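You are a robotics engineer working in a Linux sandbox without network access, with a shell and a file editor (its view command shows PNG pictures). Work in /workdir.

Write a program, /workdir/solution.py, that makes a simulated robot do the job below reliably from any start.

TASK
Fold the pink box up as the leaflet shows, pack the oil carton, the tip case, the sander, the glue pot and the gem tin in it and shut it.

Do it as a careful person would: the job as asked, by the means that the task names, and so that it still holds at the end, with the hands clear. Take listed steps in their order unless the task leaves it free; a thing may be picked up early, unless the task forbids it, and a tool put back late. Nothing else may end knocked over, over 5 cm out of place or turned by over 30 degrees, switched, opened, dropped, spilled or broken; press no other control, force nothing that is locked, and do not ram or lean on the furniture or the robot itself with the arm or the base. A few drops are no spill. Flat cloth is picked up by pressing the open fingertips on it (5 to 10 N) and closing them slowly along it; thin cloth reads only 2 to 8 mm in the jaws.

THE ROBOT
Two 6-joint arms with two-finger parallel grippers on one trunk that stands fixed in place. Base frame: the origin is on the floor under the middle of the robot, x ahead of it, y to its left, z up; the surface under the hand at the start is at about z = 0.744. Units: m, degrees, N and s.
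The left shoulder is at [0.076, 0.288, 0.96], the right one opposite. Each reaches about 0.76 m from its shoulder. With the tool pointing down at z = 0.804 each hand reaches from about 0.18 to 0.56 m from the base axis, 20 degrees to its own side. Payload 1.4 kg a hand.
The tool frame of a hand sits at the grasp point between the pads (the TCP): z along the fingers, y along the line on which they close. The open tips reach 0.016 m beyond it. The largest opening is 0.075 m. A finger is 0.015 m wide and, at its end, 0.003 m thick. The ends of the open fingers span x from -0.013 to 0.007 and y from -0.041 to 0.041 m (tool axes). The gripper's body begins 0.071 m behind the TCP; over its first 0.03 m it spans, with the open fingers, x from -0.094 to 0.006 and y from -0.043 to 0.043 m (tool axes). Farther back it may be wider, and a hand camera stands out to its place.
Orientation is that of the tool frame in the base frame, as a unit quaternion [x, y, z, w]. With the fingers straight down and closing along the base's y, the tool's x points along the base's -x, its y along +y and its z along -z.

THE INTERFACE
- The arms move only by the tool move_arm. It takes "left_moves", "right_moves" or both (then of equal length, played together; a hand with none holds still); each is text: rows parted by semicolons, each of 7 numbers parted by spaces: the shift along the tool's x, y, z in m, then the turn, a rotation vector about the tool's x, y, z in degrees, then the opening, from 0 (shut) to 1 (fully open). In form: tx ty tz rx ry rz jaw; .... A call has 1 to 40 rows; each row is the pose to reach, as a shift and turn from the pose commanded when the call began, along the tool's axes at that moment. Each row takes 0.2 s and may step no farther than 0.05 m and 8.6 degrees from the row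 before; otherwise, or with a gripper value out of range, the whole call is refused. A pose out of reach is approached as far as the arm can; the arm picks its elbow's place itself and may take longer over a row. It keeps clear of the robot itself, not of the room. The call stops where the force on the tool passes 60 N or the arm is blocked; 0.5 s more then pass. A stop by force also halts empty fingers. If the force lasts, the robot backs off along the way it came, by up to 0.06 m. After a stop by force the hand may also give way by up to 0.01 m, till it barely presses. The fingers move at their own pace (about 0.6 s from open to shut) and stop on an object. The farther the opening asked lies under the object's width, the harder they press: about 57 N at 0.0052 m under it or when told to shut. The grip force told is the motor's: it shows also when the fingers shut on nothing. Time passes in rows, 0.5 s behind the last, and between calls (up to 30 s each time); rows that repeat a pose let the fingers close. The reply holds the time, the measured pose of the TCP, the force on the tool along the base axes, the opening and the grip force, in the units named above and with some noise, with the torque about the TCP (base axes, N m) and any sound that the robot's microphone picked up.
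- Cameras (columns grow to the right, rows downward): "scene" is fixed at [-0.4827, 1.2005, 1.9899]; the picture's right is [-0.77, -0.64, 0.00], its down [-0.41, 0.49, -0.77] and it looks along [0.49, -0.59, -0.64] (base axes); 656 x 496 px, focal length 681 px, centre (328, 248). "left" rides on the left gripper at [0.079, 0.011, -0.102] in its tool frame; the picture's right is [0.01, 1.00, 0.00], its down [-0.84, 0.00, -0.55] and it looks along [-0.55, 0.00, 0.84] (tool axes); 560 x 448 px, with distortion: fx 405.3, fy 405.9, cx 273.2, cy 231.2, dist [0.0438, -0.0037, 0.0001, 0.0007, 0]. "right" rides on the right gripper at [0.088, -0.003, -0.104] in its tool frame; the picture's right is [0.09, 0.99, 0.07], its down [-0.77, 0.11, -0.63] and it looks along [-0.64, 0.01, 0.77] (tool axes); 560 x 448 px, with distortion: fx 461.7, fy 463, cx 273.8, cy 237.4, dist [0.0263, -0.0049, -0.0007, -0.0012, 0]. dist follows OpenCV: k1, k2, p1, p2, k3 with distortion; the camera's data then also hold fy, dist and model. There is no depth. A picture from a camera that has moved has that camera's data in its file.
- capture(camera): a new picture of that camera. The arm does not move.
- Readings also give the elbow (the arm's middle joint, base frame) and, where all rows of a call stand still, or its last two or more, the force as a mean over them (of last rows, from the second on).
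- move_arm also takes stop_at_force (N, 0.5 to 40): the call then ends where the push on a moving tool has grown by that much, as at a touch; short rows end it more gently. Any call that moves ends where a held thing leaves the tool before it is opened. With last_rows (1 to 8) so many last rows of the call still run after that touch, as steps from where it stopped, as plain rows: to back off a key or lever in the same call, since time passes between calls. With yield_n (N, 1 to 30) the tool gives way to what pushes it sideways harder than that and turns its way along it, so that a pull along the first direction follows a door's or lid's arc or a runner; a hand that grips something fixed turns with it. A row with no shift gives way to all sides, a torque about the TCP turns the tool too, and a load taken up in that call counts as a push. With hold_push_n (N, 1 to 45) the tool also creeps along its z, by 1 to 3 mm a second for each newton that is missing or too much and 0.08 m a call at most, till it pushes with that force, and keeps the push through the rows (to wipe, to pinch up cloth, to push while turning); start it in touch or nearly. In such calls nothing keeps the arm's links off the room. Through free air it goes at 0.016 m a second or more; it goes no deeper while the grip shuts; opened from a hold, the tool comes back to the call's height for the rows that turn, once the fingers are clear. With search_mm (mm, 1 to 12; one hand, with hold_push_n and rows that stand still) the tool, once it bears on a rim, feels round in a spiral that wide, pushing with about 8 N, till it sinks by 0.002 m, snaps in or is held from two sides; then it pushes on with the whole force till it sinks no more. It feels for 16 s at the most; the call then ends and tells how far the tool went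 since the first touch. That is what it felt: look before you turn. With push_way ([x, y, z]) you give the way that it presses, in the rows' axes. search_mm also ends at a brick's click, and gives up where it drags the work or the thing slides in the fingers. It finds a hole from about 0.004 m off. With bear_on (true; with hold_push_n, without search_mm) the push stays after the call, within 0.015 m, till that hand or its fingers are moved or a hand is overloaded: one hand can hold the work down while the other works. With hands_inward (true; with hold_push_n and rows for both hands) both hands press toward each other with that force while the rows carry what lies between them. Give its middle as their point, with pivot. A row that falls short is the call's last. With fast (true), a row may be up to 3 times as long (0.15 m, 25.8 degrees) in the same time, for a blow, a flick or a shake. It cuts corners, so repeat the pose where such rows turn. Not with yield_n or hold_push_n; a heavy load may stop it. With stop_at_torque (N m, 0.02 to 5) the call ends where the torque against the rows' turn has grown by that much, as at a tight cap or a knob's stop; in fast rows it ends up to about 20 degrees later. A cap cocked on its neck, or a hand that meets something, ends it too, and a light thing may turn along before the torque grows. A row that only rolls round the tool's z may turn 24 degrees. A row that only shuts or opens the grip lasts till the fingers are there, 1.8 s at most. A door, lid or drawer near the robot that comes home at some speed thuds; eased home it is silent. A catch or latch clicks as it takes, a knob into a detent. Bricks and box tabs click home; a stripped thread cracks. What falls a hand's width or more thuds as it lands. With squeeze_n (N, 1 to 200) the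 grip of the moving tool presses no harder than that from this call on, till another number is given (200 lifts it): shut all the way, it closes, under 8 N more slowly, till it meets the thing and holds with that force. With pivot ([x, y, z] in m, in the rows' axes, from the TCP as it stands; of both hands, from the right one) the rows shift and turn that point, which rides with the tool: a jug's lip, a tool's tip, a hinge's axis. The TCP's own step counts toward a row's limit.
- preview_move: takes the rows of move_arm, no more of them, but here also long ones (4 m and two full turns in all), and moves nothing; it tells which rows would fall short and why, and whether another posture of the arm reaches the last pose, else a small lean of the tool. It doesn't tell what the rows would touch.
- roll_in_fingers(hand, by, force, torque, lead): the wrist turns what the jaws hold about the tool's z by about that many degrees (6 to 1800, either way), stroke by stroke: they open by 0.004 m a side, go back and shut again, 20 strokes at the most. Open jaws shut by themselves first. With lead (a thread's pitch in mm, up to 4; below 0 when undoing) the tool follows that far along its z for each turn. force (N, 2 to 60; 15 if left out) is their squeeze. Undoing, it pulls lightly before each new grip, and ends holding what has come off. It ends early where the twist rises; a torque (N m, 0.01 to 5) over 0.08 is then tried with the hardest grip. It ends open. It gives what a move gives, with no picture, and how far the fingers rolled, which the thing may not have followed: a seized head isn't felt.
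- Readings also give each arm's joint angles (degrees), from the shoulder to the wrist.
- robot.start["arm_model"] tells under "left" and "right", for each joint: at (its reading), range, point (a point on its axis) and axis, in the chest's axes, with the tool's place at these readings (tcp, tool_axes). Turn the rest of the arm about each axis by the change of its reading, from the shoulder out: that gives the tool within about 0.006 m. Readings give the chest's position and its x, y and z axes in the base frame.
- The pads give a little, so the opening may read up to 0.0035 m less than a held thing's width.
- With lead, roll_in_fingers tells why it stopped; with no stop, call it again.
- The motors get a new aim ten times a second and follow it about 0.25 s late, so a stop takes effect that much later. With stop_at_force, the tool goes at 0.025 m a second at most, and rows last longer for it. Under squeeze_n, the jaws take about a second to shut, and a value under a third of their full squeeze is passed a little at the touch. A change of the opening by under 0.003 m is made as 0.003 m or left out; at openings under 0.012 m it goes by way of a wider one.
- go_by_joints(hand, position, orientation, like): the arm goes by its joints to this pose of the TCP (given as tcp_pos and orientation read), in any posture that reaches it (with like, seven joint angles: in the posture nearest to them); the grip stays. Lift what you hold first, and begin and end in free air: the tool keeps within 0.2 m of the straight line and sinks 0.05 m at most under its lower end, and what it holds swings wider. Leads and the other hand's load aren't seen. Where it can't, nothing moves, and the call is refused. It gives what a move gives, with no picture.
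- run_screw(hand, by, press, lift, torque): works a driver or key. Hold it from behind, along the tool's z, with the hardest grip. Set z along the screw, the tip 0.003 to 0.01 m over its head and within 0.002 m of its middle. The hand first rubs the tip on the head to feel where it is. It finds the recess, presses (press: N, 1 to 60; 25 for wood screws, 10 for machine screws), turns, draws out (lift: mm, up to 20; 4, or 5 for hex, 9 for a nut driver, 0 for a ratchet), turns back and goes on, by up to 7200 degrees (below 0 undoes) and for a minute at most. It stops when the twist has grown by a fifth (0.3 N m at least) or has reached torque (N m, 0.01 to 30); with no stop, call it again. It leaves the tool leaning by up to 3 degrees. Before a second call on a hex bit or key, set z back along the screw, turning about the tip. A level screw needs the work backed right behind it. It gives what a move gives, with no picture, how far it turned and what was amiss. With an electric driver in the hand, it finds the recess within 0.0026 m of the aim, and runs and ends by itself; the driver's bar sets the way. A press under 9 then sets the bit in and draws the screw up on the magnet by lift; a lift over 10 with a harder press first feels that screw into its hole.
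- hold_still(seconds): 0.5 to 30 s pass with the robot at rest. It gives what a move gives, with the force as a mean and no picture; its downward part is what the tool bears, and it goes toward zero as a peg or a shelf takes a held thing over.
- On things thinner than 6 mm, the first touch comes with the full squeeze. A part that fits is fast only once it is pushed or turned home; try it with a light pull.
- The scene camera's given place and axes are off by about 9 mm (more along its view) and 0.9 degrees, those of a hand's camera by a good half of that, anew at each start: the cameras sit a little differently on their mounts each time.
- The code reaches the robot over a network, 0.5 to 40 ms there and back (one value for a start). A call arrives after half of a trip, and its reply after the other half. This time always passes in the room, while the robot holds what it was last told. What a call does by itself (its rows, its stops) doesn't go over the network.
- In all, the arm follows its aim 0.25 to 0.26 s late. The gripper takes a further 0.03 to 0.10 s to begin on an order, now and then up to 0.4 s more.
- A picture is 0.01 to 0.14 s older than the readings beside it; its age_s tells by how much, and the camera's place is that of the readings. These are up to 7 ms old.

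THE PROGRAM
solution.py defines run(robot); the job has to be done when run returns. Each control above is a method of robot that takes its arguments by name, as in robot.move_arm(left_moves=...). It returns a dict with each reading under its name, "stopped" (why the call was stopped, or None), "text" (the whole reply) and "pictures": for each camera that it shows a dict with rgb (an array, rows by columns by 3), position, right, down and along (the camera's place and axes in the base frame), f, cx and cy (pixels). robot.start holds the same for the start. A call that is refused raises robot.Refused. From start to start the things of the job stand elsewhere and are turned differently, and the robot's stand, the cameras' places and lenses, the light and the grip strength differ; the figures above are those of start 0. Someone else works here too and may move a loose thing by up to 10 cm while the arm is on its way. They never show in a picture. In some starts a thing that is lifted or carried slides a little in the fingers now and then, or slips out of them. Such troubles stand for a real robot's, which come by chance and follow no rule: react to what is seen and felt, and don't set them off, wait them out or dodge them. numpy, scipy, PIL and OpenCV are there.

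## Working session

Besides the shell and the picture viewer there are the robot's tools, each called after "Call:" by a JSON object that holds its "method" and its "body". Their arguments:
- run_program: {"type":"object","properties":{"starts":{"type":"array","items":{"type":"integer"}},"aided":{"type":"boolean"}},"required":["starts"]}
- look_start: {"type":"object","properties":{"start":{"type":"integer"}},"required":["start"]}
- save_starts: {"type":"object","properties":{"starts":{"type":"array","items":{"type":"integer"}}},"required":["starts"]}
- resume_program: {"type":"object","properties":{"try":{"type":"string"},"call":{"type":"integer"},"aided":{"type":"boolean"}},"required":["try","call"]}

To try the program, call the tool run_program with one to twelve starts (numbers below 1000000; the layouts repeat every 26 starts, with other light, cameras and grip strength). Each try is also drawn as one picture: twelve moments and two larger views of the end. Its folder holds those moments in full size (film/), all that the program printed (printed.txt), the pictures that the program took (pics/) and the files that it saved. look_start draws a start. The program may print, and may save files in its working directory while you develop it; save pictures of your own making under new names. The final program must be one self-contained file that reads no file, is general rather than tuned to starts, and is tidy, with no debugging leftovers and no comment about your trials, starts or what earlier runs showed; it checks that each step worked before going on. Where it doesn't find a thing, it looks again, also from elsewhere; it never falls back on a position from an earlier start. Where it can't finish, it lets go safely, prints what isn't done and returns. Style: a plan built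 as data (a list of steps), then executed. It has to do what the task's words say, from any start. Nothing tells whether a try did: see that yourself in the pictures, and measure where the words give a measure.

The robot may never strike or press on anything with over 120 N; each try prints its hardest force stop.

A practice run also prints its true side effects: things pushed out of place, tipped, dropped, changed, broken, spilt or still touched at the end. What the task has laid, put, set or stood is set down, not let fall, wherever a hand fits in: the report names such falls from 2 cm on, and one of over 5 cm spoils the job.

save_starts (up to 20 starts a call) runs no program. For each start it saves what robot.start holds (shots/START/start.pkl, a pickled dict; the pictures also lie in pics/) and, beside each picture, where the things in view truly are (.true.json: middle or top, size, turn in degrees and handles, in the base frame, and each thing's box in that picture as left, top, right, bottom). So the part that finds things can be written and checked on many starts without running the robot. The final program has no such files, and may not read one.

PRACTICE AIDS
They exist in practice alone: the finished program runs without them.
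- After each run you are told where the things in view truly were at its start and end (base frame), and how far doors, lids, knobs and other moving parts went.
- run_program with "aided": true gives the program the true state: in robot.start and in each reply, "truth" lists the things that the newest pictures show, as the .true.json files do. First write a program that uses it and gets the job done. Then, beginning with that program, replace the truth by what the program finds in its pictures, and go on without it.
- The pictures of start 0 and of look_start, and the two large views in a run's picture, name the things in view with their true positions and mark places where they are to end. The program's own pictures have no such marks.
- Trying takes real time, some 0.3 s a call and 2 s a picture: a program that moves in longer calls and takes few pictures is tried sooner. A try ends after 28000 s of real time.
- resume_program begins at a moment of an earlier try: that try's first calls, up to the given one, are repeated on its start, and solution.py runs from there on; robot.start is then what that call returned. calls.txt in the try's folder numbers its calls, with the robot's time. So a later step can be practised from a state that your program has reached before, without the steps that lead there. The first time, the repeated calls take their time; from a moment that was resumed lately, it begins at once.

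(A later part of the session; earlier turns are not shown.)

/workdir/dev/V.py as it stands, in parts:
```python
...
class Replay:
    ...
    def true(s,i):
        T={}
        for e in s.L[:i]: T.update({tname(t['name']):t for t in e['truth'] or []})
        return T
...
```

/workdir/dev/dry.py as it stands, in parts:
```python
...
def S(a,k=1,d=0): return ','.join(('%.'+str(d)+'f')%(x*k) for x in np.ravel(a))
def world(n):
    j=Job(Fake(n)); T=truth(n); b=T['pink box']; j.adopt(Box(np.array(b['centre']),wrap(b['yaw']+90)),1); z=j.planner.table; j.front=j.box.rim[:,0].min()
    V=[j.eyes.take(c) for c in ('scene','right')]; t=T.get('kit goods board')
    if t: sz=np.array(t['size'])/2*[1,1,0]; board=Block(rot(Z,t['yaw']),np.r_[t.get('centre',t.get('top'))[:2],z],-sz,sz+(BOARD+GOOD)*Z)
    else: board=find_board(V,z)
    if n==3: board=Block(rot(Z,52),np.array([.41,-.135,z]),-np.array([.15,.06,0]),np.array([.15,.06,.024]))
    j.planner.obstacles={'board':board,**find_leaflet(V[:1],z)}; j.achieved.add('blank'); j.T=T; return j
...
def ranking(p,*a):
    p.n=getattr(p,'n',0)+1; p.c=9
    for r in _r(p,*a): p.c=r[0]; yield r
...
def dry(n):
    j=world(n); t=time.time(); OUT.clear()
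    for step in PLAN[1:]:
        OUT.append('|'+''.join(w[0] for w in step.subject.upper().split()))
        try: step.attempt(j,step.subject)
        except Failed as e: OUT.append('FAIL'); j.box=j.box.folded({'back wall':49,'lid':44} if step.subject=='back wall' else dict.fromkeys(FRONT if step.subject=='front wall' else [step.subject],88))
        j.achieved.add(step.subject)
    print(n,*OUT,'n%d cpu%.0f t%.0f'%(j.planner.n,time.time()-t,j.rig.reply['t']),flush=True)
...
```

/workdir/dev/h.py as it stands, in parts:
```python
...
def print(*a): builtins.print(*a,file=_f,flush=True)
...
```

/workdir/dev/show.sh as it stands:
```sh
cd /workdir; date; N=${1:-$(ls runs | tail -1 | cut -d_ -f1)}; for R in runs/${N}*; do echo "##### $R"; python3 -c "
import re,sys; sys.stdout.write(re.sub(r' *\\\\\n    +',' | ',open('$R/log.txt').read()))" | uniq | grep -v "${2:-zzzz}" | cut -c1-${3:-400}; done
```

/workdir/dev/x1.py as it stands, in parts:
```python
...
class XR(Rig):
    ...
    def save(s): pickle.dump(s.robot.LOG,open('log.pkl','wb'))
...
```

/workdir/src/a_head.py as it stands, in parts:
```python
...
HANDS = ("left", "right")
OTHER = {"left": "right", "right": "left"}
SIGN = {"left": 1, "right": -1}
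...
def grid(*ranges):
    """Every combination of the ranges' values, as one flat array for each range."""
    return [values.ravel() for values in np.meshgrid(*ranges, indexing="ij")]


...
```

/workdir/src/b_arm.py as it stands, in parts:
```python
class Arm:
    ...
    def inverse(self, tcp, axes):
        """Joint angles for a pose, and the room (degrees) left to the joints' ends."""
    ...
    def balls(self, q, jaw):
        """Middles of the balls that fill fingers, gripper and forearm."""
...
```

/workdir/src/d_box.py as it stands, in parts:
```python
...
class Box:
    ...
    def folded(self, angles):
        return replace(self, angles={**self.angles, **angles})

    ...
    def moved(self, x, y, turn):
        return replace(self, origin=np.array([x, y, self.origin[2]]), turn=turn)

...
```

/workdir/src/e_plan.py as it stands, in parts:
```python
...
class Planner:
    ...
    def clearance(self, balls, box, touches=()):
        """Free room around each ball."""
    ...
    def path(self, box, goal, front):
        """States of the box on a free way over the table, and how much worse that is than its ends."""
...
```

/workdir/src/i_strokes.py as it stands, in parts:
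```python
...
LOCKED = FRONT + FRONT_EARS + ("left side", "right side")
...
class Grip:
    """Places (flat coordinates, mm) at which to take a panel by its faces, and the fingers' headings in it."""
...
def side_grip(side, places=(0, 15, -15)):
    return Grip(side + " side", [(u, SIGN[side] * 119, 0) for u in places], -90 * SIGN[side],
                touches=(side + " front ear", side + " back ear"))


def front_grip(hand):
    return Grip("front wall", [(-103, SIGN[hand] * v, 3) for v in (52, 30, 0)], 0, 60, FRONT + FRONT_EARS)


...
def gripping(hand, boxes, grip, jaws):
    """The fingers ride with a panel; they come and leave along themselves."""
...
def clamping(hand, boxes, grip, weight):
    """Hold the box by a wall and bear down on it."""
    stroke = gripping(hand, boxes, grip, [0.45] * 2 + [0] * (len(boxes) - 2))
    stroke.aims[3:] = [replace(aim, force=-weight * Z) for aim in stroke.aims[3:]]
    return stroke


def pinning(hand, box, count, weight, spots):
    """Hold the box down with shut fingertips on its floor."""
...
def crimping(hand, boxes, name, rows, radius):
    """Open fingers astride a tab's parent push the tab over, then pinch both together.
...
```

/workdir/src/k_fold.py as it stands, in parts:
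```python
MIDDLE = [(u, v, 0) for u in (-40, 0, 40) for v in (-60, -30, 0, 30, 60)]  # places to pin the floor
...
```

```bash
cd /workdir && cat src/f_view* src/g_eyes*
```

```text
def lineage(name):
    return [name, *lineage(PANELS[name].parent)] if name else []


class View:
    """A picture freed of distortion, with its camera's pose and the arm's readings at that moment."""

    def __init__(self, camera, picture, q):
        self.camera, self.q = camera, q
        self.focal = np.array([picture["f"], picture.get("fy", picture["f"])])
        self.centre = np.array([picture["cx"], picture["cy"]])
        matrix = np.vstack([np.c_[np.diag(self.focal), self.centre], Z])
        self.rgb = cv2.undistort(np.asarray(picture["rgb"], np.uint8), matrix, np.array(picture.get("dist", [0.0] * 5)))
        self.logs = np.log(cv2.GaussianBlur(self.rgb.astype(np.float32), (0, 0), 0.8) + 12)
        red, green, blue = self.logs.transpose(2, 0, 1)
        self.pink = np.minimum((red + blue) / 2 - green, 0.7 * (red - green) + 0.02)
        self.free = np.zeros(self.pink.shape, np.uint8)  # 1 where no part of the robot is in the way
        self.free[9:-9, 9:-9] = 1
        self.place = self.axes = self.card = None

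    def depths(self, points):
        return (points - self.place) @ self.axes[:, 2]

    def pixels(self, points):
        local = (points - self.place) @ self.axes
        return local[..., :2] / np.maximum(local[..., 2:], 0.01) * self.focal + self.centre

    def on_level(self, pixels, height):
        """Where the rays of these pixels come to a height."""
        rays = ((pixels - self.centre) / self.focal) @ self.axes[:, :2].T + self.axes[:, 2]
        return self.place + rays * (height - self.place[2]) / np.minimum(rays[..., 2:], -0.01)

    @staticmethod
    def sample(image, pixels, order=0):
        return map_coordinates(image, [pixels[..., 1], pixels[..., 0]], order=order)

    def hide(self, balls):
        """Leave out what an arm covers."""
        depths, middles, radii = self.depths(balls), self.pixels(balls), 1.15 * Arm.RADII + 0.003
        ring = rot(Z, np.arange(0, 360, 30))[:, :2, 0]
        for group in Arm.GROUPS:
            rims = [middles[k] + ring * self.focal * radii[k] / depths[k] for k in group if depths[k] > 1.5 * radii[k]]
            if rims:
                cv2.fillConvexPoly(self.free, cv2.convexHull(np.vstack(rims).astype(np.int32)), 0)

    def face(self, box, name):
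        """Offset from a panel's middle plane to the face that this camera sees."""
        turn, shift = box.frame(name)
        return np.sign((self.place - shift) @ turn[:, 2]) * CARD / 2 * Z

    def render(self, box, shrink=1):
        """Picture of the box: each face bears its panel's number, cut edges and the room 0."""
        def remoteness(name):
            covered = name == "floor" or "front ear" in name and box.angles["inner wall"] > 45
            return covered + np.linalg.norm(box.place(name, PANELS[name].outline.mean(0)) - self.place)

        image = np.zeros(np.array(self.pink.shape) // shrink, np.uint8)
        for name in sorted(PANELS, key=remoteness, reverse=True):
            (turn, shift), face, (ends, out) = box.frame(name), self.face(box, name), CUTS[name]
            ends = ends[(((self.place - shift) @ turn - ends[:, 0]) * out).sum(1) > 0]
            rims = np.concatenate([ends + face, ends[:, ::-1] - face], 1)
            for shapes, number in ((rims, 0), ([PANELS[name].outline + face], list(PANELS).index(name) + 1)):
                corners = (self.pixels(box.place(name, shapes)) + 0.5) / shrink - 0.5
                cv2.fillPoly(image, list((corners * 16).astype(np.int32)), number, shift=4)
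        return image

    def from_above(self, image, xs, ys, height):
        """What a picture shows of a level plane: one row for each x, one column for each y."""
        pixels = self.pixels(np.stack(np.meshgrid(xs, ys, height, indexing="ij"), -1)[:, :, 0]).astype(np.float32)
        return cv2.remap(image, pixels, None, cv2.INTER_LINEAR)

    @cached_property
    def votes(self):
        return cv2.resize(self.card * self.free, None, fx=0.5, fy=0.5, interpolation=cv2.INTER_AREA)

    def agreement(self, box):
        """How many more of the pixels on the box's faces are pink than are not."""
        return self.votes[self.render(box, 2) > 0].sum()

    def edges(self, box):
        """The box's edge points that should show: panel names, flat coordinates, and normals in the picture."""
        image, found = self.render(box), []
        for number, (name, panel) in enumerate(PANELS.items(), 1):
            flat, out = panel.border[0] + self.face(box, name), panel.border[1]
            at, beyond, along = self.pixels(box.place(name, [flat, flat + out / 1000, flat + np.cross(out, Z) / 1000]))
            normals = unit(along - at) @ [[0, 1], [-1, 0]]
            normals *= np.sign(((beyond - at) * normals).sum(1, keepdims=True))
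            shows = (self.sample(image, at - 2 * normals) == number) & (self.sample(self.free, at) > 0)
            shows &= (self.sample(image, at + 1.5 * normals) == 0) | (self.sample(image, at + 2.5 * normals) == 0)
            found += [(name, flat[shows], normals[shows])] if shows.any() else []
        return found

    def nearest_edge(self, at, normals, reach):
        """How far along each normal (pixels) the pink ends; not a number where it doesn't."""
        steps = np.arange(-reach - 1.5, reach + 1.6, 0.5)
        line = at[:, None] + normals[:, None] * steps[:, None]
        card, free = self.sample(self.card, line, 1), self.sample(self.free, line)
        drop = (card[:, :-6] - card[:, 6:] + card[:, 2:-4] - card[:, 4:-2]) * free[:, :-6] * free[:, 6:]
        best = np.argmax(drop * np.exp(-0.7 * (steps[3:-3] / reach) ** 2), 1)
        return np.where(drop[np.arange(len(best)), best] > 0.6, steps[3:-3][best], np.nan)


def screws(axes, points):
    """Motions that turn about these axes, as shift of the origin and turn."""
    return np.c_[np.cross(points, axes), axes]


class Eyes:
    """Takes pictures and fits the box to them. Each fit also improves what is known of the cameras.

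    A camera's errors: six joint offsets (rad), shift (m) and turn (rad) on its mount, shift of
    the arm's foot, and the width (pixels) by which pink bleeds over an edge."""

    CAMERAS = (*HANDS, "scene")
    ENOUGH = 0.45  # share of the edges that a good fit explains
    HAND_ERRORS = np.r_[0.015, 0.02, 0.02, 0.035, 0.035, 0.035, [0.004] * 3, [0.006] * 3, [0.004] * 3, 0.5]
    SCENE_ERRORS = np.r_[[0.001] * 6, [0.008] * 3, [0.01] * 3, [0.001] * 3, 0.5]
    JITTER = np.r_[0.0015, 0.002, 0.002, 0.004, 0.004, 0.004, [0.0003] * 3, [0.0005] * 6, 0.3]  # anew in each picture

    def __init__(self, rig):
        self.rig, self.mount = rig, {}
        for camera in self.CAMERAS:
            picture = rig.robot.start["pictures"][camera]
            place, axes = rig.reading(camera) if camera in HANDS else (np.zeros(3), np.eye(3))
            lens = unrotvec(rotvec(np.array([picture["right"], picture["down"], picture["along"]]).T))
            self.mount[camera] = (picture["position"] - place) @ axes, axes.T @ lens
        self.known = np.r_[np.zeros(48), TABLE]  # the cameras' errors, then the table's height
        self.weights = np.diag(np.r_[self.HAND_ERRORS, self.HAND_ERRORS, self.SCENE_ERRORS, 0.008] ** -2)
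        self.level = {}  # for each camera, the pinkness that parts card from table

    def errors(self, camera):
        return slice(16 * self.CAMERAS.index(camera), 16 * self.CAMERAS.index(camera) + 16)

    def seat(self, view, errors):
        """Give a view the pose that these errors mean; return the motion that each of them makes."""
        place, axes, joints = np.zeros(3), np.eye(3), np.zeros((6, 6))
        if view.camera in HANDS:
            arm, q = self.rig.arm[view.camera], view.q + np.degrees(errors[:6])
            (place, axes), joints = arm.forward(q), screws(*arm.hinges(q))
            place = place - arm.shift
        shift, turn = self.mount[view.camera]
        view.place, view.axes = place + errors[12:15] + axes @ (shift + errors[6:9]), axes @ unrotvec(errors[9:12]) @ turn
        return np.vstack([joints, np.c_[axes.T, np.zeros((3, 3))], screws(axes.T, view.place), np.eye(3, 6)])

    def take(self, camera):
        rig = self.rig
        picture = rig.robot.capture(camera=camera)["pictures"][camera]
        view = View(camera, picture, rig.joints(camera) if camera in HANDS else None)
        self.seat(view, self.known[self.errors(camera)])
        for h in HANDS:
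            view.hide(rig.arm[h].balls(rig.joints(h) + rig.offset[h], rig.gap(h) / OPENING))
        self.tint(view)
        return view

    def tint(self, view):
        """Mark a view's pixels from 1 for card to -1 for anything else."""
        level = self.level.get(view.camera)
        if level is None:
            x, y = grid(np.arange(0.3, 0.8, 0.01), np.arange(-0.4, 0.5, 0.01))
            pixels = view.pixels(np.c_[x, y, np.full(len(x), self.known[-1])])
            values = view.sample(view.pink, pixels)[view.sample(view.free, pixels) > 0]
            level = np.percentile(values, 20) + 0.06 if len(values) else 0.06
        view.card = np.clip((view.pink - level) / 0.06, -1, 1).astype(np.float32)

    def see_fingertips(self, hand, views):
        """Correct a camera's seat by where its pictures show the tips of the open fingers."""
        view, mount = copy(views[0]), slice(self.errors(hand).start + 6, self.errors(hand).start + 12)
        brightest = np.exp(np.max([v.logs.mean(2) for v in views], 0))

        def expected(errors, z=0.016):
            view.place, view.axes = self.mount[hand][0] + errors[:3], unrotvec(errors[3:]) @ self.mount[hand][1]
            return view.pixels(np.array([[0.0055, side * 0.0397, z] for side in (1, -1)]))

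        seen, span = [], np.arange(-40, 40, 0.5)
        for at, root in zip(expected(self.known[mount]), expected(self.known[mount], 0)):
            window = at + span[:, None, None] * unit(at - root) + span[:, None] * (unit(at - root) @ [[0, 1], [-1, 0]])
            shades = view.sample(brightest, window, 1)
            parts = cv2.connectedComponents(np.uint8(shades < np.percentile(shades, [1, 70]).mean()))[1]
            finger = parts == np.bincount(parts[0], parts[0] > 0).argmax()
            top = np.flatnonzero(finger.sum(1) > 2).max(initial=0)
            if not (6 < top < len(span) - 3 and 0 < finger[top - 6].sum() < 36):
                return
            seen += list(window[top, round(np.flatnonzero(finger[top - 6]).mean())])
        rows = np.zeros((4, len(self.known)))
        rows[:, mount] = approx_fprime(self.known[mount], lambda errors: expected(errors).ravel(), 1e-5)
        self.weights += rows.T @ rows
        self.known += np.linalg.solve(self.weights, rows.T @ (seen - expected(self.known[mount]).ravel()))

    def learn_levels(self, views, box):
        for camera in {view.camera for view in views}:
            inside, outside = [], []
            for view in (view for view in views if view.camera == camera):
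                near = cv2.blur((view.render(box) > 0).astype(np.float32), (9, 9))
                around = cv2.dilate(near, np.ones((25, 25))) > 0.01
                inside += list(view.pink[(near > 0.99) & (view.free > 0)][::7])
                outside += list(view.pink[around & (near < 0.01) & (view.free > 0)][::3])
            if min(len(inside), len(outside)) > 200:
                self.level[camera] = 0.55 * np.percentile(inside, 25) + 0.45 * np.percentile(outside, 70)

    @staticmethod
    def likeliest(views, boxes):
        return max(boxes, key=lambda box: sum(view.agreement(box) for view in views))

    def scan(self, views, box, name):
        return self.likeliest(views, [box] + [box.folded({name: angle}) for angle in range(0, 101, 10)])

    def search(self, views, box, names):
        """Move the box and the named creases until its faces cover the most pink."""
        steps = np.diag([0.002, 0.002, 1] + [2] * len(names))
        pairs = [steps[3 + k] - steps[3 + names.index(PANELS[name].parent)]
                 for k, name in enumerate(names) if PANELS[name].parent in names]
        for size in (8, 4, 2, 1):
            for name in names if size > 2 else ():
                box = self.scan(views, box, name)
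            for _ in range(4):
                before = box
                for step in (*steps, *pairs):
                    tries = [box.nudged(sign * size * step, names) for sign in (1, -1)]
                    box = self.likeliest(views, [box] + [b for b in tries if all(-8 < b.angles[name] < 110 for name in names)])
                if box is before:
                    break
        return box

    def fit(self, views, box, names=(), reaches=(10, 6, 4, 3)):
        """Lay the box's edges on those in the views. Returns it and the share of edge points that fit."""
        start = np.r_[self.known, np.zeros(3 + len(names) + 16 * len(views))]
        prior = block_diag(self.weights, np.diag(np.r_[0.02, 0.02, 5.0, [6] * len(names), np.tile(self.JITTER, len(views))] ** -2))
        state, own = start.copy(), 52 + len(names)

        def current():
            return replace(box, origin=np.r_[box.origin[:2], state[48] + CARD / 2]).nudged(state[49:own], names)

        for reach in reaches:
            now, rows, misses = current(), [np.zeros((0, len(state)))], [np.zeros(0)]
            creases = {n: screws([now.frame(n)[0] @ PANELS[n].hinge], now.place(n, PANELS[n].crease))[0] for n in names}
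            for k, view in enumerate(views):
                lasting, passing = self.errors(view.camera), slice(own + 16 * k, own + 16 * k + 16)
                errors = state[lasting] + state[passing]
                motions = np.zeros((len(state), 7))
                motions[lasting] = motions[passing] = block_diag(-self.seat(view, errors), 1)
                motions[48:51, :3] = Z, X, Y
                motions[51, :6] = np.radians(screws([Z], now.origin))
                for name, flat, normals in view.edges(now):
                    for i, crease in enumerate(names):
                        motions[52 + i, :6] = np.radians(creases[crease]) * (crease in lineage(name))
                    points = now.place(name, flat)
                    at = view.pixels(points)
                    slope = ((view.pixels(points[:, None] + 1e-4 * np.eye(3)) - at[:, None]) * normals[:, None]).sum(2) / 1e-4
                    rows.append(np.c_[slope, np.cross(points, slope), np.ones(len(at))] @ motions.T)
                    misses.append(view.nearest_edge(at + errors[15] * normals, normals, reach))
            rows, misses = np.vstack(rows), np.concatenate(misses)
            count, rows, misses = len(rows), rows[np.isfinite(misses)], misses[np.isfinite(misses)]
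            step = np.zeros(len(state))
            for scale in (reach, reach / 2, reach / 3, reach / 4):
                trust = 3 / reach ** 2 / (1 + ((misses - rows @ step) / scale) ** 2)
                weights = prior + rows.T @ (trust[:, None] * rows)
                step = np.linalg.solve(weights, rows.T @ (trust * misses) + prior @ (start - state))
            state += step
        share = (np.abs(misses - rows @ step) < 1.5).sum() / max(count, 40)
        if share > self.ENOUGH:
            self.known, self.weights = state[:49], np.linalg.inv(np.linalg.inv(weights)[:49, :49])
            for h in HANDS:
                errors = self.known[self.errors(h)]
                self.rig.offset[h], self.rig.arm[h].shift = np.degrees(errors[:6]), errors[12:15]
        return current(), share
```

```bash
cd /workdir && cat src/h_find*; cat dev/S.py; ls runs | tail -15; python3 - <<'E'
import json
T=json.load(open('/workdir/shots/15/pics/000_scene.true.json')) if __import__('os').path.exists('/workdir/shots/15/pics/000_scene.true.json') else None
print(type(T))
for t in (T if isinstance(T,list) else T.get('things',T)): 
    if 'ear' not in t['name'] and 'right' not in t['name']: print(str(t)[:330])
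E
```

```text
CELL = 0.004
XS, YS = np.arange(-0.05, 1, CELL), np.arange(-0.7, 0.8, CELL)  # the map of the table
IN_REACH = np.outer(abs(XS - 0.46) < 0.28, abs(YS) < 0.55)


def table_map(views, images, height):
    """Mean of what the views show of a level plane; 0 where none sees it."""
    sums, counts = np.sum([[view.from_above(np.float32(layer * view.free), XS, YS, height) for layer in (image, 1)]
                           for view, image in zip(views, images)], 0)
    return sums / np.maximum(counts, 1)


def match_outline(votes, outlines, turns):
    """Place and turn at which flat outlines best cover a map's votes, and the mean contrast there."""
    half, found = int(max(np.linalg.norm(o, axis=1).max() for o in outlines) / CELL) + 5, []
    for turn in turns:
        inside = np.zeros((2 * half + 1, 2 * half + 1), np.float32)
        for outline in outlines:
            cv2.fillPoly(inside, [np.int32(((outline @ rot(Z, turn).T)[:, 1::-1] / CELL + half).round())], 1)
        around = cv2.dilate(inside, np.ones((9, 9))) - inside
        score = cv2.filter2D(votes, -1, inside / inside.sum() - around / around.sum())
        i, k = np.unravel_index(score.argmax(), score.shape)
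        found.append((score[i, k], XS[i], YS[k], turn))
    return max(found)


def find_blank(views, table):
    votes = table_map(views, [view.card for view in views], table)
    score, x, y, turn = match_outline(votes, [panel.outline for panel in PANELS.values()], range(-180, 180, 4))
    return Box(np.array([x, y, table + CARD / 2]), turn) if score > 0.5 else None


def find_board(views, table):
    """The blue-grey board, as a block as high as the goods on it."""
    images = []
    for view in views:
        blue = view.logs[..., 2] - view.logs[..., 0]
        wood = np.nanpercentile(view.from_above(np.where(view.free, blue, np.nan), XS[90:200], YS[60:280], table), 30)
        images.append(np.clip((blue - wood - 0.3) / 0.15, -1, 1))
    votes, corners = table_map(views, images, table + BOARD) * IN_REACH, np.array([X + Y, Y - X, -X - Y, X - Y])
    (score, x, y, turn), size = max((match_outline(votes, [corners * size], range(0, 180, 3)), size)
                                    for size in ([length, 0.058, 0] for length in (0.138, 0.148, 0.158)))
    size = np.add(size, [0.003, 0.003, 0])
    return Block(rot(Z, turn), np.array([x, y, table]), -size, size + (BOARD + GOOD) * Z) if score > 0.5 else None


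def find_towel(views, box):
    """The pink heap to the right of the blank, if there is one."""
    pink = table_map(views, [view.card for view in views], box.origin[2]) > 0.3
    heaps = cv2.findContours(cv2.morphologyEx(np.uint8(pink), cv2.MORPH_OPEN, np.ones((5, 5))),
                             cv2.RETR_EXTERNAL, cv2.CHAIN_APPROX_SIMPLE)[0]
    for heap in sorted(heaps, key=cv2.contourArea, reverse=True):
        (x, y), size, turn = cv2.minAreaRect(np.float32(np.c_[XS[heap[:, 0, 1]], YS[heap[:, 0, 0]]]))
        if min(size) > 0.08 and x > 0.3 and y < box.origin[1] - 0.15:
            half = np.r_[size, 0] / 2
            return {"towel": Block(rot(Z, turn), np.array([x, y, box.origin[2]]), -half, half + 0.03 * Z)}
    return {}


def find_leaflet(views, table):
    """The leaflet's sheet and foot, found by its three rows of four pink drawings."""
    x, y, turn = grid(np.arange(0.38, 0.8, 0.008), np.arange(0.2, 0.85, 0.008), range(-30, 31, 5))
    lean, (across, up) = rot(Y, 28), grid(0.101 * np.arange(-1.5, 2), [0.048, 0.135, 0.222])
    spots = np.c_[0 * up, across, up] + np.array([0 * Y, 0.05 * Y, -0.05 * Y, 0.045 * Z, -0.045 * Z])[:, None]
    places, score = np.c_[x, y, 0 * x + table], 0
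    for view in views:
        pixels = view.pixels(np.einsum("nij,skj->snki", rot(Z, turn) @ lean, spots) + places[:, None])
        pink = view.sample(cv2.blur(view.pink, (5, 5)), pixels)
        contrast = np.clip(pink[0] - np.sort(pink[1:], 0)[2], -0.05, 0.05) * view.sample(view.free, pixels[0])
        score = score + contrast.mean(1)
    best = np.argmax(score)
    if score[best] < 0.015:
        return None
    frame, low = rot(Z, turn[best]), np.array([0, -0.21, 0])
    return {"leaflet": Block(frame @ lean, places[best], low, np.array([0.01, 0.21, 0.3])),
            "leaflet's foot": Block(frame, places[best], low, np.array([0.195, 0.21, 0.01]))}


@dataclass
class Good:
    """A thing to pack: the middle of its underside, the heading of its length, its length and its width."""

    at: np.ndarray
    turn: float
    length: float
    width: float

    @property
    def round(self):
        return self.length == self.width

    @property
    def block(self):
        half = np.array([self.length, self.width, 0]) / 2 * (0.9 if self.round else 1)
        return Block(rot(Z, self.turn), self.at, -half, half + GOOD * Z)


BOARD, GOOD = 0.007, 0.017  # heights of the board and of the goods
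CUBOIDS = {  # length, width, and how a pixel's log colours tell the thing
    "oil carton": (0.070, 0.030, lambda r, g, b: (g - r > 0.3) & (g - b > 0.22)),
    "tip case": (0.068, 0.034, lambda r, g, b: (b - g > 0.33) & (b - r > 0.5)),
    "sander": (0.060, 0.025, lambda r, g, b: (r - g > 0.36) & (g - b > 0.38)),
}
TINS = ("glue pot", "gem tin")


def find_cuboid(view, name, floor):
    """A coloured thing's footprint is where its outline, taken at its top and at its foot, overlaps."""
    length, width, coloured = CUBOIDS[name]
    mask = cv2.morphologyEx(np.uint8(coloured(*view.logs.transpose(2, 0, 1))) & view.free, cv2.MORPH_OPEN, np.ones((2, 2)))
    found = []
    for contour in cv2.findContours(cv2.morphologyEx(mask, cv2.MORPH_CLOSE, np.ones((7, 7))),
                                    cv2.RETR_EXTERNAL, cv2.CHAIN_APPROX_SIMPLE)[0]:
        hull = cv2.convexHull(contour)[:, 0]
        height = floor(view.on_level(hull.mean(0), TABLE + GOOD))
        top, foot = (np.float32(view.on_level(hull, z)[:, :2] * 1000) for z in (height + GOOD, height))
        area, common = cv2.intersectConvexConvex(top, foot) if len(hull) > 3 else (0, None)
        if area > 500:
            a, b, c, _ = cv2.boxPoints(cv2.minAreaRect(common)) / 1000
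            short, long = sorted((b - a, c - b), key=np.linalg.norm)
            good = Good(np.r_[(a + c) / 2, height], heading(long), np.linalg.norm(long), np.linalg.norm(short))
            found.append((max(abs(good.length - length) / 0.015, abs(good.width - width) / 0.01), good))
    miss, good = min(found, key=lambda pair: pair[0], default=(1, None))
    return good if miss < 1 else None


def find_tins(view, near, floor):
    """The round things: white labels with a darker rim all round, black or golden."""
    span = np.arange(-0.22, 0.22, 0.001)
    logs, free = (view.from_above(image, near[0] + span, near[1] + span, floor(near) + GOOD) for image in (view.logs, view.free))
    white = cv2.blur(cv2.morphologyEx(logs.min(2), cv2.MORPH_CLOSE, np.ones((3, 3))), (2, 2))
    ring = rot(Z, np.arange(0, 360, 22.5))[:, :2, 0]

    def around(image, radius):
        return np.array([np.roll(image, np.int32((way * radius).round()), (0, 1)) for way in ring])

    drop = np.maximum(around(white, 8), around(white, 11)) - np.min([around(white, r) for r in (14, 16, 18)], 0)
    score = np.sort(np.clip(drop, 0, 0.8), 0)[:8].mean(0) * around(free, 19).min(0)
    found = []
    while score.max() > 0.25 and len(found) < 2:
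        i, k = np.unravel_index(score.argmax(), score.shape)
        radius = np.hypot(*np.ogrid[-i:len(span) - i, -k:len(span) - k])
        score[radius < 25] = 0
        label = (radius < 19) & (white > np.median(white[radius < 11]) - 0.2)
        at = np.r_[near[:2] + span[0] + np.argwhere(label).mean(0) / 1000, floor(near) + GOOD]
        at = view.on_level(view.pixels(at), floor(at) + GOOD) - GOOD * Z
        yellow = logs[..., 0] - logs[..., 2]
        golden = np.percentile(yellow[radius < 22], 90) - np.median(yellow[label]) > 0.3
        found.append((TINS[int(golden)], Good(at, 0, 0.035, 0.035)))
    return dict(found[::-1])


def find_goods(view, near, floor):
    goods = {name: find_cuboid(view, name, floor) for name in CUBOIDS} | find_tins(view, near, floor)
    return {name: good for name, good in goods.items() if good}
import glob,pickle,json,re,sys
for _f in sorted(glob.glob('/workdir/src/*.py')): exec(compile(open(_f).read(),_f,'exec'))
from PIL import Image
np.set_printoptions(precision=3, suppress=True, linewidth=200)
def start(s): return pickle.load(open(f'/workdir/shots/{s}/start.pkl','rb'))
def truth(s):
    T={}
    for f in glob.glob(f'/workdir/shots/{s}/pics/*.true.json'): T.update({t['name']:t for t in json.load(open(f))['things']})
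    return T
068_start15
069_start15
070_start0
070_start10
070_start15
070_start21
071_start15
072_start15
073_start15
074_start0
074_start13
074_start15
075_start15
076_start15
077_start15
<class 'dict'>
{'name': 'pink box', 'centre': [0.407, 0.054, 0.741], 'size': [0.193, 0.153, 0.003], 'yaw': -92.0, 'tilt': 0, 'foot_top_z': [0.739, 0.742], 'box': [306, 232, 418, 301]}
{'name': 'oil carton', 'centre': [0.534, -0.373, 0.757], 'size': [0.072, 0.031, 0.017], 'yaw': 80.0, 'tilt': 0, 'foot_top_z': [0.749, 0.766], 'box': [392, 160, 408, 173]}
{'name': 'pink box inside', 'top': [0.409, 0.054, 0.742], 'size': [0.166, 0.116], 'yaw': -92.0}
{'name': 'tip case', 'centre': [0.472, -0.321, 0.756], 'size': [0.064, 0.032, 0.015], 'yaw': 96.0, 'tilt': 0, 'foot_top_z': [0.749, 0.764], 'box': [407, 173, 422, 187]}
{'name': 'sander', 'centre': [0.426, -0.288, 0.757], 'size': [0.063, 0.026, 0.017], 'yaw': 80.0, 'tilt': 0, 'foot_top_z': [0.749, 0.765], 'box': [416, 180, 440, 197]}
{'name': 'glue pot', 'centre': [0.368, -0.253, 0.757], 'size': [0.036, 0.036, 0.018], 'yaw': 171.0, 'tilt': 0, 'foot_top_z': [0.749, 0.766], 'box': [437, 193, 452, 207]}
{'name': 'gem tin', 'centre': [0.367, -0.18, 0.758], 'size': [0.037, 0.037, 0.018], 'yaw': -13.0, 'tilt': 0, 'foot_top_z': [0.749, 0.767], 'box': [423, 206, 439, 221]}
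{'name': 'pink box wall top', 'centre': [0.279, 0.059, 0.741], 'moves': 'turns', 'axis': [0.04, 1.0, 0.0], 'pivot': [0.283, 0.059, 0.741], 'now': -0.0, 'shut_open': [90.0, 0.0], 'box': [393, 262, 441, 311]}
{'name': 'pink box inner wall', 'centre': [0.252, 0.06, 0.741], 'handles': [[0.237, 0.06, 0.741]], 'moves': 'turns', 'axis': [0.04, 1.0, 0.0], 'pivot': [0.276, 0.059, 0.741], 'now': 0.0, 'shut_open': [90.0, 0.0], 'box': [396, 263, 457, 319]}
{'name': 'pink box front wall', 'centre': [0.307, 0.058, 0.741], 'moves': 'turns', 'axis': [0.04, 1.0, 0.0], 'pivot': [0.331, 0.057, 0.741], 'now': -0.0, 'shut_open': [90.0, 0.0], 'box': [370, 254, 440, 310]}
{'name': 'kit goods board', 'centre': [0.444, -0.285, 0.744], 'size': [0.118, 0.313, 0.009], 'yaw': -131.0, 'tilt': 0, 'foot_top_z': [0.739, 0.749], 'box': [377, 162, 463, 229]}
{'name': 'pink box left side', 'centre': [0.412, 0.175, 0.741], 'moves': 'turns', 'axis': [1.0, -0.04, 0.0], 'pivot': [0.411, 0.151, 0.741], 'now': 0.0, 'shut_open': [90.0, 0.0], 'box': [293, 274, 369, 314]}
{'name': 'pink box back wall', 'centre': [0.508, 0.051, 0.741], 'moves': 'turns', 'axis': [-0.04, -1.0, 0.0], 'pivot': [0.484, 0.051, 0.741], 'now': -0.0, 'shut_open': [90.0, 0.0], 'box': [287, 225, 357, 274]}
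```

```bash
cd /workdir && ls runs/077_start15 runs/077_start15/film | head -30; bash dev/show.sh 077 | tail -40; python3 - <<'E'
import json,glob
T={}
for f in glob.glob('/workdir/shots/15/pics/*.true.json'): 
    J=json.load(open(f)); T.update({t['name']:t for t in J['things']})
    print({k:v for k,v in J.items() if k!='things'})
for n,t in T.items():
    if 'lid' in n or 'pink' not in n and n not in ('oil carton','tip case','sander','glue pot','gem tin'): print(str(t)[:330])
E
```

```text
runs/077_start15:
calls.txt
film
film.png
log.pkl
log.txt
pics
printed.txt
solution.py

runs/077_start15/film:
00_401s.png
01_556s.png
02_650s.png
03_664s.png
04_672s.png
05_679s.png
06_711s.png
07_744s.png
08_748s.png
09_757s.png
10_762s.png
11_768s.png
    503 l 110,80,149 e1,-7,10 g3.8 BW=43 LID=49 LW=172
    506 l 106,82,149 e1,-5,6 g20.0 LW=131
    509 l 104,93,150 e0,-3,5 g27.3 LW=99
    512 l 108,110,149 e-1,-0,-1 g36.5 LID=43 LW=94
    515 l 110,146,191 e-1,1,1 g36.5 
    518 r -40,-0,1 e-3,-3,3 g0.0 
    521 r -40,-0,13 e-1,-1,0 g0.0 
    524 r -40,-0,72 e1,-1,1 g0.0 
  look v38 0.84 (320,54,-2) d -6,-4,0,-0.6 BW=45/43 LW=96/94
== right wing #529 t683 cpu3
 > roll_tab #529
  shift to 360,0 -10
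  look v41 0.84 (359,-4,-10) d -6,-2,0,-0.2 
  .stand right -,2.4,-,2.3,-,1.8,-,-,-,-,-,-,-,-,-,-,-,-,-,-,-,-,-,- rej2 7s
  glance v44 0.75 (360,-4,-10) d -5,-2,0,-0.2 
  look v47 0.85 (359,-4,-10) d -6,-2,0,-0.4 LID=38/40 RW=75/74
 > crimp_tab #562
  .stand right -,0.5 rej0 1s
    567 l -40,60,13 e-1,1,-1 g0.0 RW=74
    570 l -40,60,1 e1,-0,2 g0.0 
    573 l -40,60,1 e0,-1,-1 g0.0 
  glance v56 0.80 (360,-5,-10) d -5,-3,0,0.1 
    579 r 124,-155,189 e-1,1,-1 g35.4 
    582 r 120,-119,147 e-1,-0,-3 g35.4 LID=40
    585 r 117,-104,148 e-0,6,4 g38.3 BW=51 LID=43
    588 r 113,-99,148 e2,9,8 g31.3 
    591 r 114,-87,148 e4,13,12 g26.2 BW=55
    594 r 119,-80,147 e-0,12,7 g0.0 BW=52
    597 r 115,-82,148 e1,2,1 g20.3 LID=46
    600 r 112,-93,148 e-1,0,0 g28.1 
    603 r 117,-110,148 e-1,0,-1 g35.9 
    606 r 121,-146,190 e-1,1,-0 g35.9 
    609 l -40,60,1 e2,3,2 g0.0 
    612 l -40,60,13 e1,2,0 g0.0 
    615 l -40,60,72 e1,2,1 g0.0 
  look v85 0.84 (371,5,-2) d -6,-1,0,-0.1 BW=52/? LID=41/44
GAVE UP right wing
    625 l -54,34,245 e-0,1,1 g75.1 r -24,-95,236 e-0,-0,0 g74.8 
    628 l -64,34,304 e20,-23,-1 g75.1 r -30,-137,278 e-0,0,-0 g74.8 
== end #630 t768 cpu13
{'time_s': 0.0}
{'time_s': 0.0}
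{'time_s': 0.0}
{'name': 'kit goods board', 'centre': [0.444, -0.285, 0.744], 'size': [0.118, 0.313, 0.009], 'yaw': -131.0, 'tilt': 0, 'foot_top_z': [0.739, 0.749], 'box': [-19, 138, 120, 369]}
```

```bash
cd /workdir && python3 - <<'E'
import pickle,sys
P=pickle.load(open('runs/077_start15/log.pkl','rb'))
T={}
for e in P['log']: T.update({t['name']:t for t in e['truth'] or []})
for n,t in T.items():
    if 'lid' in n or 'back wall' in n or 'inside' in n: print(str(t)[:330])
from PIL import Image
im=Image.open('runs/077_start15/film.png'); print(im.size)
w,h=im.size
im.crop((0,int(h*0.55),w,h)).save('tmp/b.png')
E
```

```text
{'name': 'pink box inside', 'top': [0.379, 0.006, 0.742], 'size': [0.166, 0.116], 'yaw': -92.0}
{'name': 'pink box left lid wing', 'centre': [0.466, 0.094, 0.851], 'handles': [[0.452, 0.093, 0.861]], 'moves': 'turns', 'axis': [-0.06, 0.0, 1.0], 'pivot': [0.484, 0.094, 0.849], 'now': 94.2, 'shut_open': [90.0, 0.0]}
{'name': 'pink box back wall', 'centre': [0.47, 0.003, 0.759], 'moves': 'turns', 'axis': [-0.04, -1.0, 0.0], 'pivot': [0.454, 0.003, 0.741], 'now': 49.4, 'shut_open': [90.0, 0.0]}
{'name': 'pink box lid flap', 'centre': [0.476, 0.002, 0.94], 'handles': [[0.475, 0.002, 0.952]], 'moves': 'turns', 'axis': [-0.04, -1.0, 0.0], 'pivot': [0.477, 0.002, 0.92], 'now': -1.2, 'shut_open': [90.0, 0.0]}
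{'name': 'pink box lid', 'centre': [0.481, 0.002, 0.849], 'moves': 'turns', 'axis': [-0.04, -1.0, 0.0], 'pivot': [0.485, 0.002, 0.777], 'now': 44.0, 'shut_open': [90.0, 0.0]}
{'name': 'pink box right lid wing', 'centre': [0.459, -0.094, 0.851], 'handles': [[0.445, -0.097, 0.861]], 'moves': 'turns', 'axis': [0.06, 0.0, -1.0], 'pivot': [0.477, -0.09, 0.849], 'now': 74.1, 'shut_open': [90.0, 0.0]}
(1280, 1000)
```

View /workdir/tmp/b.png

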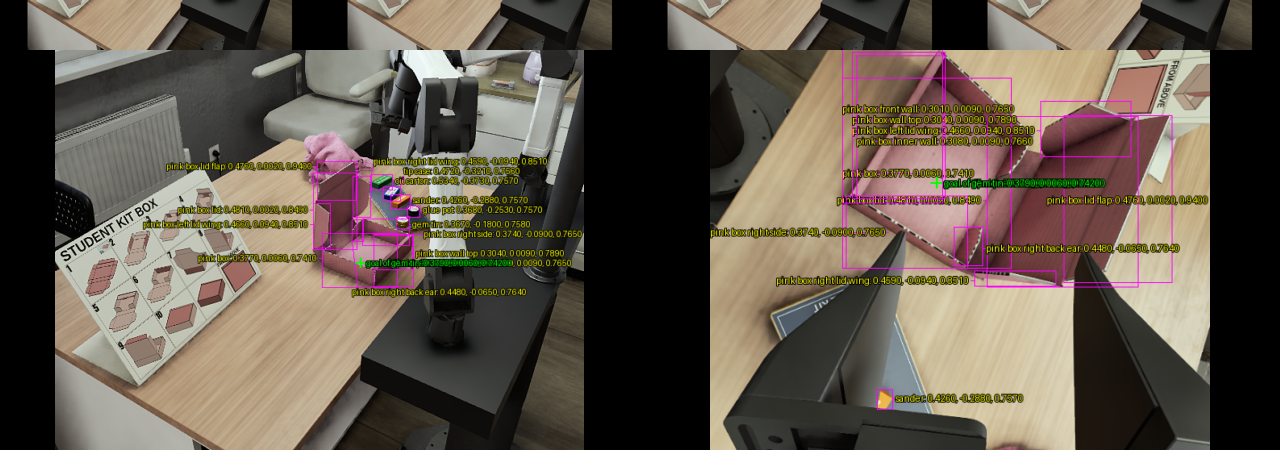

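```bash
cd /workdir
cat > tmp/w1.py <<'E'
import sys; sys.argv=['x']; exec(open('/workdir/dev/dry.py').read())
j=world(15); j.planner.obstacles={k:v for k,v in j.planner.obstacles.items() if k!='board'}
base=j.box.folded({**dict.fromkeys(LOCKED,90),'left back ear':90,'right back ear':90,'back wall':48,'lid':43})
def draft(box,hand,name,a0,peak,hold):
    sign=SIGN[name.split()[0]]; rest=.58*peak+2
    angles=[a0]*2+[*np.linspace(a0,peak,5),(peak+rest)/2]+[rest]*3
    boxes=[box.folded({name:a}) for a in angles]
    grip=Grip(name,[(230,sign*117,0),(205,sign*117,0)],-135*sign,55,touches=('lid',))
    g=gripping(hand,boxes,grip,[.45]*2+[0]*7+[.4]*2); g.cost=0*g.cost
    o=OTHER[hand]
    return boxes,[g,pinning(o,box,len(boxes),15,MIDDLE) if hold=='pin' else clamping(o,boxes,front_grip(o),12) if hold=='front' else clamping(o,boxes,side_grip(o,(0,-30)),12)]
def one(st):
    out=[S(st[:2],100)+',%d'%st[2]]
    for name in ('left wing','right wing'):
        for a0,peak in ((0,100),(60,148)):
            out.append('| %s%d'%(name[0].upper(),peak))
            for hand in HANDS:
                cs=[]
                for hold in ('pin','front','side'):
                    box=base.moved(*st).folded({'left wing':90} if name[0]=='r' else {})
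                    c=next(j.planner.ranking(*draft(box,hand,name,a0,peak,hold)),(9,))[0]; cs.append('-' if c>6 else '%.1f'%c)
                out.append(hand[0]+':'+'/'.join(cs))
    return ' '.join(out)
if __name__=='__main__':
    import multiprocessing as mp
    for s in mp.Pool(2).imap(one,[(x,y,t) for x in (.32,.40) for y in (0.02,.12,.22) for t in (-25,0,25)]): print(s,flush=True)
E
time python3 tmp/w1.py
```

```text
32,2,-25 | L100 l:-/-/- r:-/-/- | L148 l:-/-/3.2 r:-/-/- | R100 l:-/-/- r:0.3/0.4/0.3 | R148 l:-/-/- r:-/-/-
32,2,0 | L100 l:0.1/0.2/0.2 r:-/-/- | L148 l:-/5.7/- r:-/-/- | R100 l:-/-/- r:0.1/0.2/0.5 | R148 l:-/-/- r:-/5.8/-
32,2,25 | L100 l:0.4/0.4/0.4 r:-/-/- | L148 l:-/-/- r:-/-/- | R100 l:-/-/- r:5.3/5.5/- | R148 l:-/-/- r:-/-/3.3
32,12,-25 | L100 l:-/-/- r:-/-/- | L148 l:-/-/4.8 r:-/-/- | R100 l:-/-/- r:0.3/0.4/0.4 | R148 l:-/-/- r:-/-/-
32,12,0 | L100 l:0.2/0.2/0.2 r:-/-/- | L148 l:-/5.7/- r:-/-/- | R100 l:-/-/- r:0.1/0.2/1.1 | R148 l:-/-/- r:-/-/-
32,12,25 | L100 l:-/-/- r:-/-/- | L148 l:-/-/- r:-/-/- | R100 l:-/-/- r:-/-/- | R148 l:-/-/- r:-/-/-
32,22,-25 | L100 l:-/-/- r:-/-/- | L148 l:-/-/- r:-/-/- | R100 l:-/-/- r:-/-/- | R148 l:-/-/- r:-/-/-
32,22,0 | L100 l:5.8/-/5.8 r:-/-/- | L148 l:-/5.8/- r:-/-/- | R100 l:-/-/- r:0.2/0.2/3.0 | R148 l:-/-/- r:-/-/-
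32,22,25 | L100 l:5.6/5.6/5.6 r:-/-/- | L148 l:-/-/- r:-/-/- | R100 l:-/-/- r:-/-/- | R148 l:-/-/- r:-/-/-
40,2,-25 | L100 l:-/-/- r:-/-/- | L148 l:-/1.7/2.4 r:-/-/- | R100 l:-/-/- r:0.1/0.1/0.1 | R148 l:-/-/- r:-/-/-
40,2,0 | L100 l:0.1/0.2/0.2 r:-/-/- | L148 l:-/5.6/5.9 r:-/-/- | R100 l:-/-/- r:0.1/0.2/0.1 | R148 l:-/-/- r:-/-/-
40,2,25 | L100 l:0.1/0.1/0.1 r:-/-/- | L148 l:-/-/- r:-/-/- | R100 l:-/-/- r:-/-/- | R148 l:-/-/- r:-/1.8/2.5
40,12,-25 | L100 l:-/-/- r:-/-/- | L148 l:-/1.9/3.5 r:-/-/- | R100 l:-/-/- r:0.1/0.2/0.1 | R148 l:-/-/- r:-/-/-
40,12,0 | L100 l:0.6/0.6/0.6 r:-/-/- | L148 l:-/4.2/5.4 r:-/-/- | R100 l:-/-/- r:0.1/0.2/0.1 | R148 l:-/-/- r:-/-/-
40,12,25 | L100 l:0.2/0.2/0.2 r:-/-/- | L148 l:-/5.7/5.7 r:-/-/- | R100 l:-/-/- r:-/-/- | R148 l:-/-/- r:-/-/-
40,22,-25 | L100 l:-/-/- r:-/-/- | L148 l:-/2.3/4.5 r:-/-/- | R100 l:-/-/- r:-/-/- | R148 l:-/-/- r:-/-/-
40,22,0 | L100 l:-/-/- r:-/-/- | L148 l:5.9/4.2/5.7 r:-/-/- | R100 l:-/-/- r:0.3/0.2/0.1 | R148 l:-/-/- r:-/-/-
40,22,25 | L100 l:0.3/0.2/0.2 r:-/-/- | L148 l:-/5.7/5.7 r:-/-/- | R100 l:-/-/- r:-/-/- | R148 l:-/-/- r:-/-/-
real	0m20.761s
user	0m36.500s
sys	0m1.641s
```

```bash
cd /workdir && cat > tmp/w2.py <<'E'
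__name__='x'; exec(open('/workdir/tmp/w1.py').read())
print(j.rig.arm['left'].limits.T)
for st in ((.36,.12,0),(.36,.12,-25),(.44,.1,-10)):
  box=base.moved(*st); print(st)
  for hand in HANDS:
    boxes,(g,_)=draft(box,hand,'left wing',60,150,'pin'); arm=j.rig.arm[hand]
    Q=np.array([arm.inverse(*a.pose)[0] for a in g.aims]); R=np.array([arm.inverse(*a.pose)[1] for a in g.aims])
    C=np.array([j.planner.clearance(arm.balls(q,a.jaw),b,g.touches) for q,a,b in zip(Q,g.aims,boxes)])
    spot,turn,flip=grid(range(2),np.arange(-55,56,10),(1,-1))
    for f in (1,-1):
        out=[]
        for i in np.flatnonzero((spot==0)&(flip==f)):
            k=R[:,i].argmin(); J=np.minimum(Q[k,i]-arm.limits[:,0],arm.limits[:,1]-Q[k,i]); c=C[:,i].min(0)
            out.append('%d:%.0fJ%d@%d c%.0fb%d'%(45-turn[i],R[k,i],J.argmin()+1 if abs(J.min()-R[k,i])<1e-6 else 0,k,c.min()*1000,c.argmin()))
        print(' ',hand[0],f,' | '.join(out[1:-1:2]))
E
python3 tmp/w2.py
```

```text
[[-148.  -88.    2.  -88.    2. -118.]
 [ 173.  118.  175.   88.  178.  118.]]
(0.36, 0.12, 0)
  l 1 90:-57J6@3 c-11b27 | 70:-56J6@3 c-15b27 | 50:-56J6@3 c-3b27 | 30:-58J6@3 c-37b40 | 10:-61J6@3 c-40b40
  l -1 90:8J4@10 c-12b28 | 70:28J4@6 c-15b26 | 50:31J4@6 c-7b26 | 30:18J6@6 c-6b28 | 10:-19J6@6 c-40b40
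  r 1 90:-149J0@0 c-2b37 | 70:-143J0@0 c-15b27 | 50:-145J0@0 c-3b27 | 30:-159J0@0 c-8b45 | 10:-196J0@0 c-45b45
  r -1 90:-165J0@10 c13b31 | 70:-148J0@0 c-8b30 | 50:-146J0@0 c-7b26 | 30:-156J0@0 c-6b28 | 10:-191J0@0 c-14b45
(0.36, 0.12, -25)
  l 1 90:-53J6@4 c-11b27 | 70:-52J6@4 c-15b27 | 50:-52J6@4 c-3b27 | 30:-55J6@4 c-7b41 | 10:-60J6@8 c-6b40
  l -1 90:-4J4@10 c-12b28 | 70:30J4@0 c-15b26 | 50:51J4@6 c-7b26 | 30:27J3@10 c-6b28 | 10:7J4@10 c-12b40
  r 1 90:-152J0@0 c-12b27 | 70:-179J0@0 c-15b27 | 50:-211J0@0 c-3b27 | 30:-246J0@0 c-0b45 | 10:-279J0@0 c-36b45
  r -1 90:-142J0@10 c-17b31 | 70:-160J0@0 c-18b28 | 50:-192J0@0 c-7b26 | 30:-231J0@0 c-6b28 | 10:-268J0@0 c-10b45
(0.44, 0.1, -10)
  l 1 90:-58J6@8 c-11b27 | 70:-58J6@8 c-15b27 | 50:-58J6@8 c-3b27 | 30:-59J6@8 c5b27 | 10:-61J6@8 c9b27
  l -1 90:-51J0@10 c-18b28 | 70:14J4@6 c-15b26 | 50:29J4@6 c-7b26 | 30:29J5@6 c-6b28 | 10:8J5@6 c-2b37
  r 1 90:-185J0@0 c-6b37 | 70:-181J0@0 c-2b27 | 50:-185J0@0 c-3b27 | 30:-201J0@0 c5b27 | 10:-241J0@0 c-18b45
  r -1 90:-199J0@10 c29b31 | 70:-184J0@0 c8b30 | 50:-185J0@0 c-8b28 | 30:-197J0@0 c-6b28 | 10:-235J0@0 c-3b37
```

```bash
cd /workdir && cat > tmp/w3.py <<'E'
__name__='x'; exec(open('/workdir/tmp/w1.py').read()); __name__='__main__'
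def lid_grip(hand): return Grip('lid',[(255,SIGN[hand]*v,0) for v in (45,20)],180+20*SIGN[hand],30,('flap',))
def crimp(box,hand,name):
    now=65; push=4
    boxes=[box.folded({name:a}) for a in (now,now,80,95,125,150,140,110,80,80)]
    rows = [(0.012, 0.014, 0), (0.012, 0.014, 0), (0, 0.012, 0.7 * push), (0, 0.008, push), (0, 0.008, 1.2 * push),(0, 0, 0.5 * push), (0, 0.002, 0), (0, 0.003, 0), (0.005, 0.012, 0), (0.005, 0.012, 0)]
    return boxes,[crimping(hand,boxes,name,rows,.026),clamping(OTHER[hand],boxes,lid_grip(OTHER[hand]),1)]
def roll(box,hand,name,peak):
    boxes,(g,_)=draft(box,hand,name,0,peak,'pin'); return boxes,[g,clamping(OTHER[hand],boxes,lid_grip(OTHER[hand]),1)]
def c(d): c=next(j.planner.ranking(*d),(9,))[0]; return '-' if c>6 else '%.1f'%c
def one(st):
    out=[S(st[:2],100)+',%d'%st[2]]
    for hand in HANDS:
        name=hand+' wing'; box=base.moved(*st).folded({'left wing':94} if name[0]=='r' else {})
        out+=['|',c(draft(box,hand,name,0,70,'pin')),c(roll(box,hand,name,70)),c(roll(box,hand,name,100)),'crimp',c(crimp(box,hand,name))]
    return ' '.join(out)
import multiprocessing as mp
for s in mp.Pool(2).imap(one,[(x,y,t) for x in (.32,.40) for y in (0.02,.12,.22) for t in (-25,0,25)]): print(s,flush=True)
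E
time python3 tmp/w3.py
```

```text
32,2,-25 | 4.0 5.1 - crimp - | 0.0 3.9 4.1 crimp -
32,2,0 | 0.1 1.9 2.1 crimp 2.2 | 0.0 1.3 1.5 crimp 1.7
32,2,25 | 2.4 - 4.3 crimp - | 1.9 3.0 - crimp -
32,12,-25 | - - - crimp - | 0.1 1.4 2.1 crimp -
32,12,0 | 0.1 3.5 3.5 crimp 3.8 | 0.1 0.9 0.9 crimp -
32,12,25 | 2.6 - - crimp 5.7 | - - - crimp -
32,22,-25 | - - - crimp - | 0.1 1.2 - crimp -
32,22,0 | 2.8 - - crimp - | 0.1 0.9 1.0 crimp -
32,22,25 | 1.1 - - crimp - | - - - crimp -
40,2,-25 | - - - crimp - | 0.0 - - crimp -
40,2,0 | 0.1 3.2 3.2 crimp 3.6 | 0.1 2.4 2.4 crimp 2.8
40,2,25 | 0.1 - - crimp - | - - - crimp -
40,12,-25 | - - - crimp - | 0.0 - - crimp -
40,12,0 | 0.6 3.9 3.9 crimp 4.7 | 0.1 2.4 2.4 crimp -
40,12,25 | 0.1 - - crimp - | - - - crimp -
40,22,-25 | - - - crimp - | 0.0 4.9 - crimp -
40,22,0 | - - - crimp - | 0.1 4.6 4.7 crimp -
40,22,25 | 0.2 - - crimp - | - - - crimp -
real	0m8.215s
user	0m14.226s
sys	0m0.578s
```

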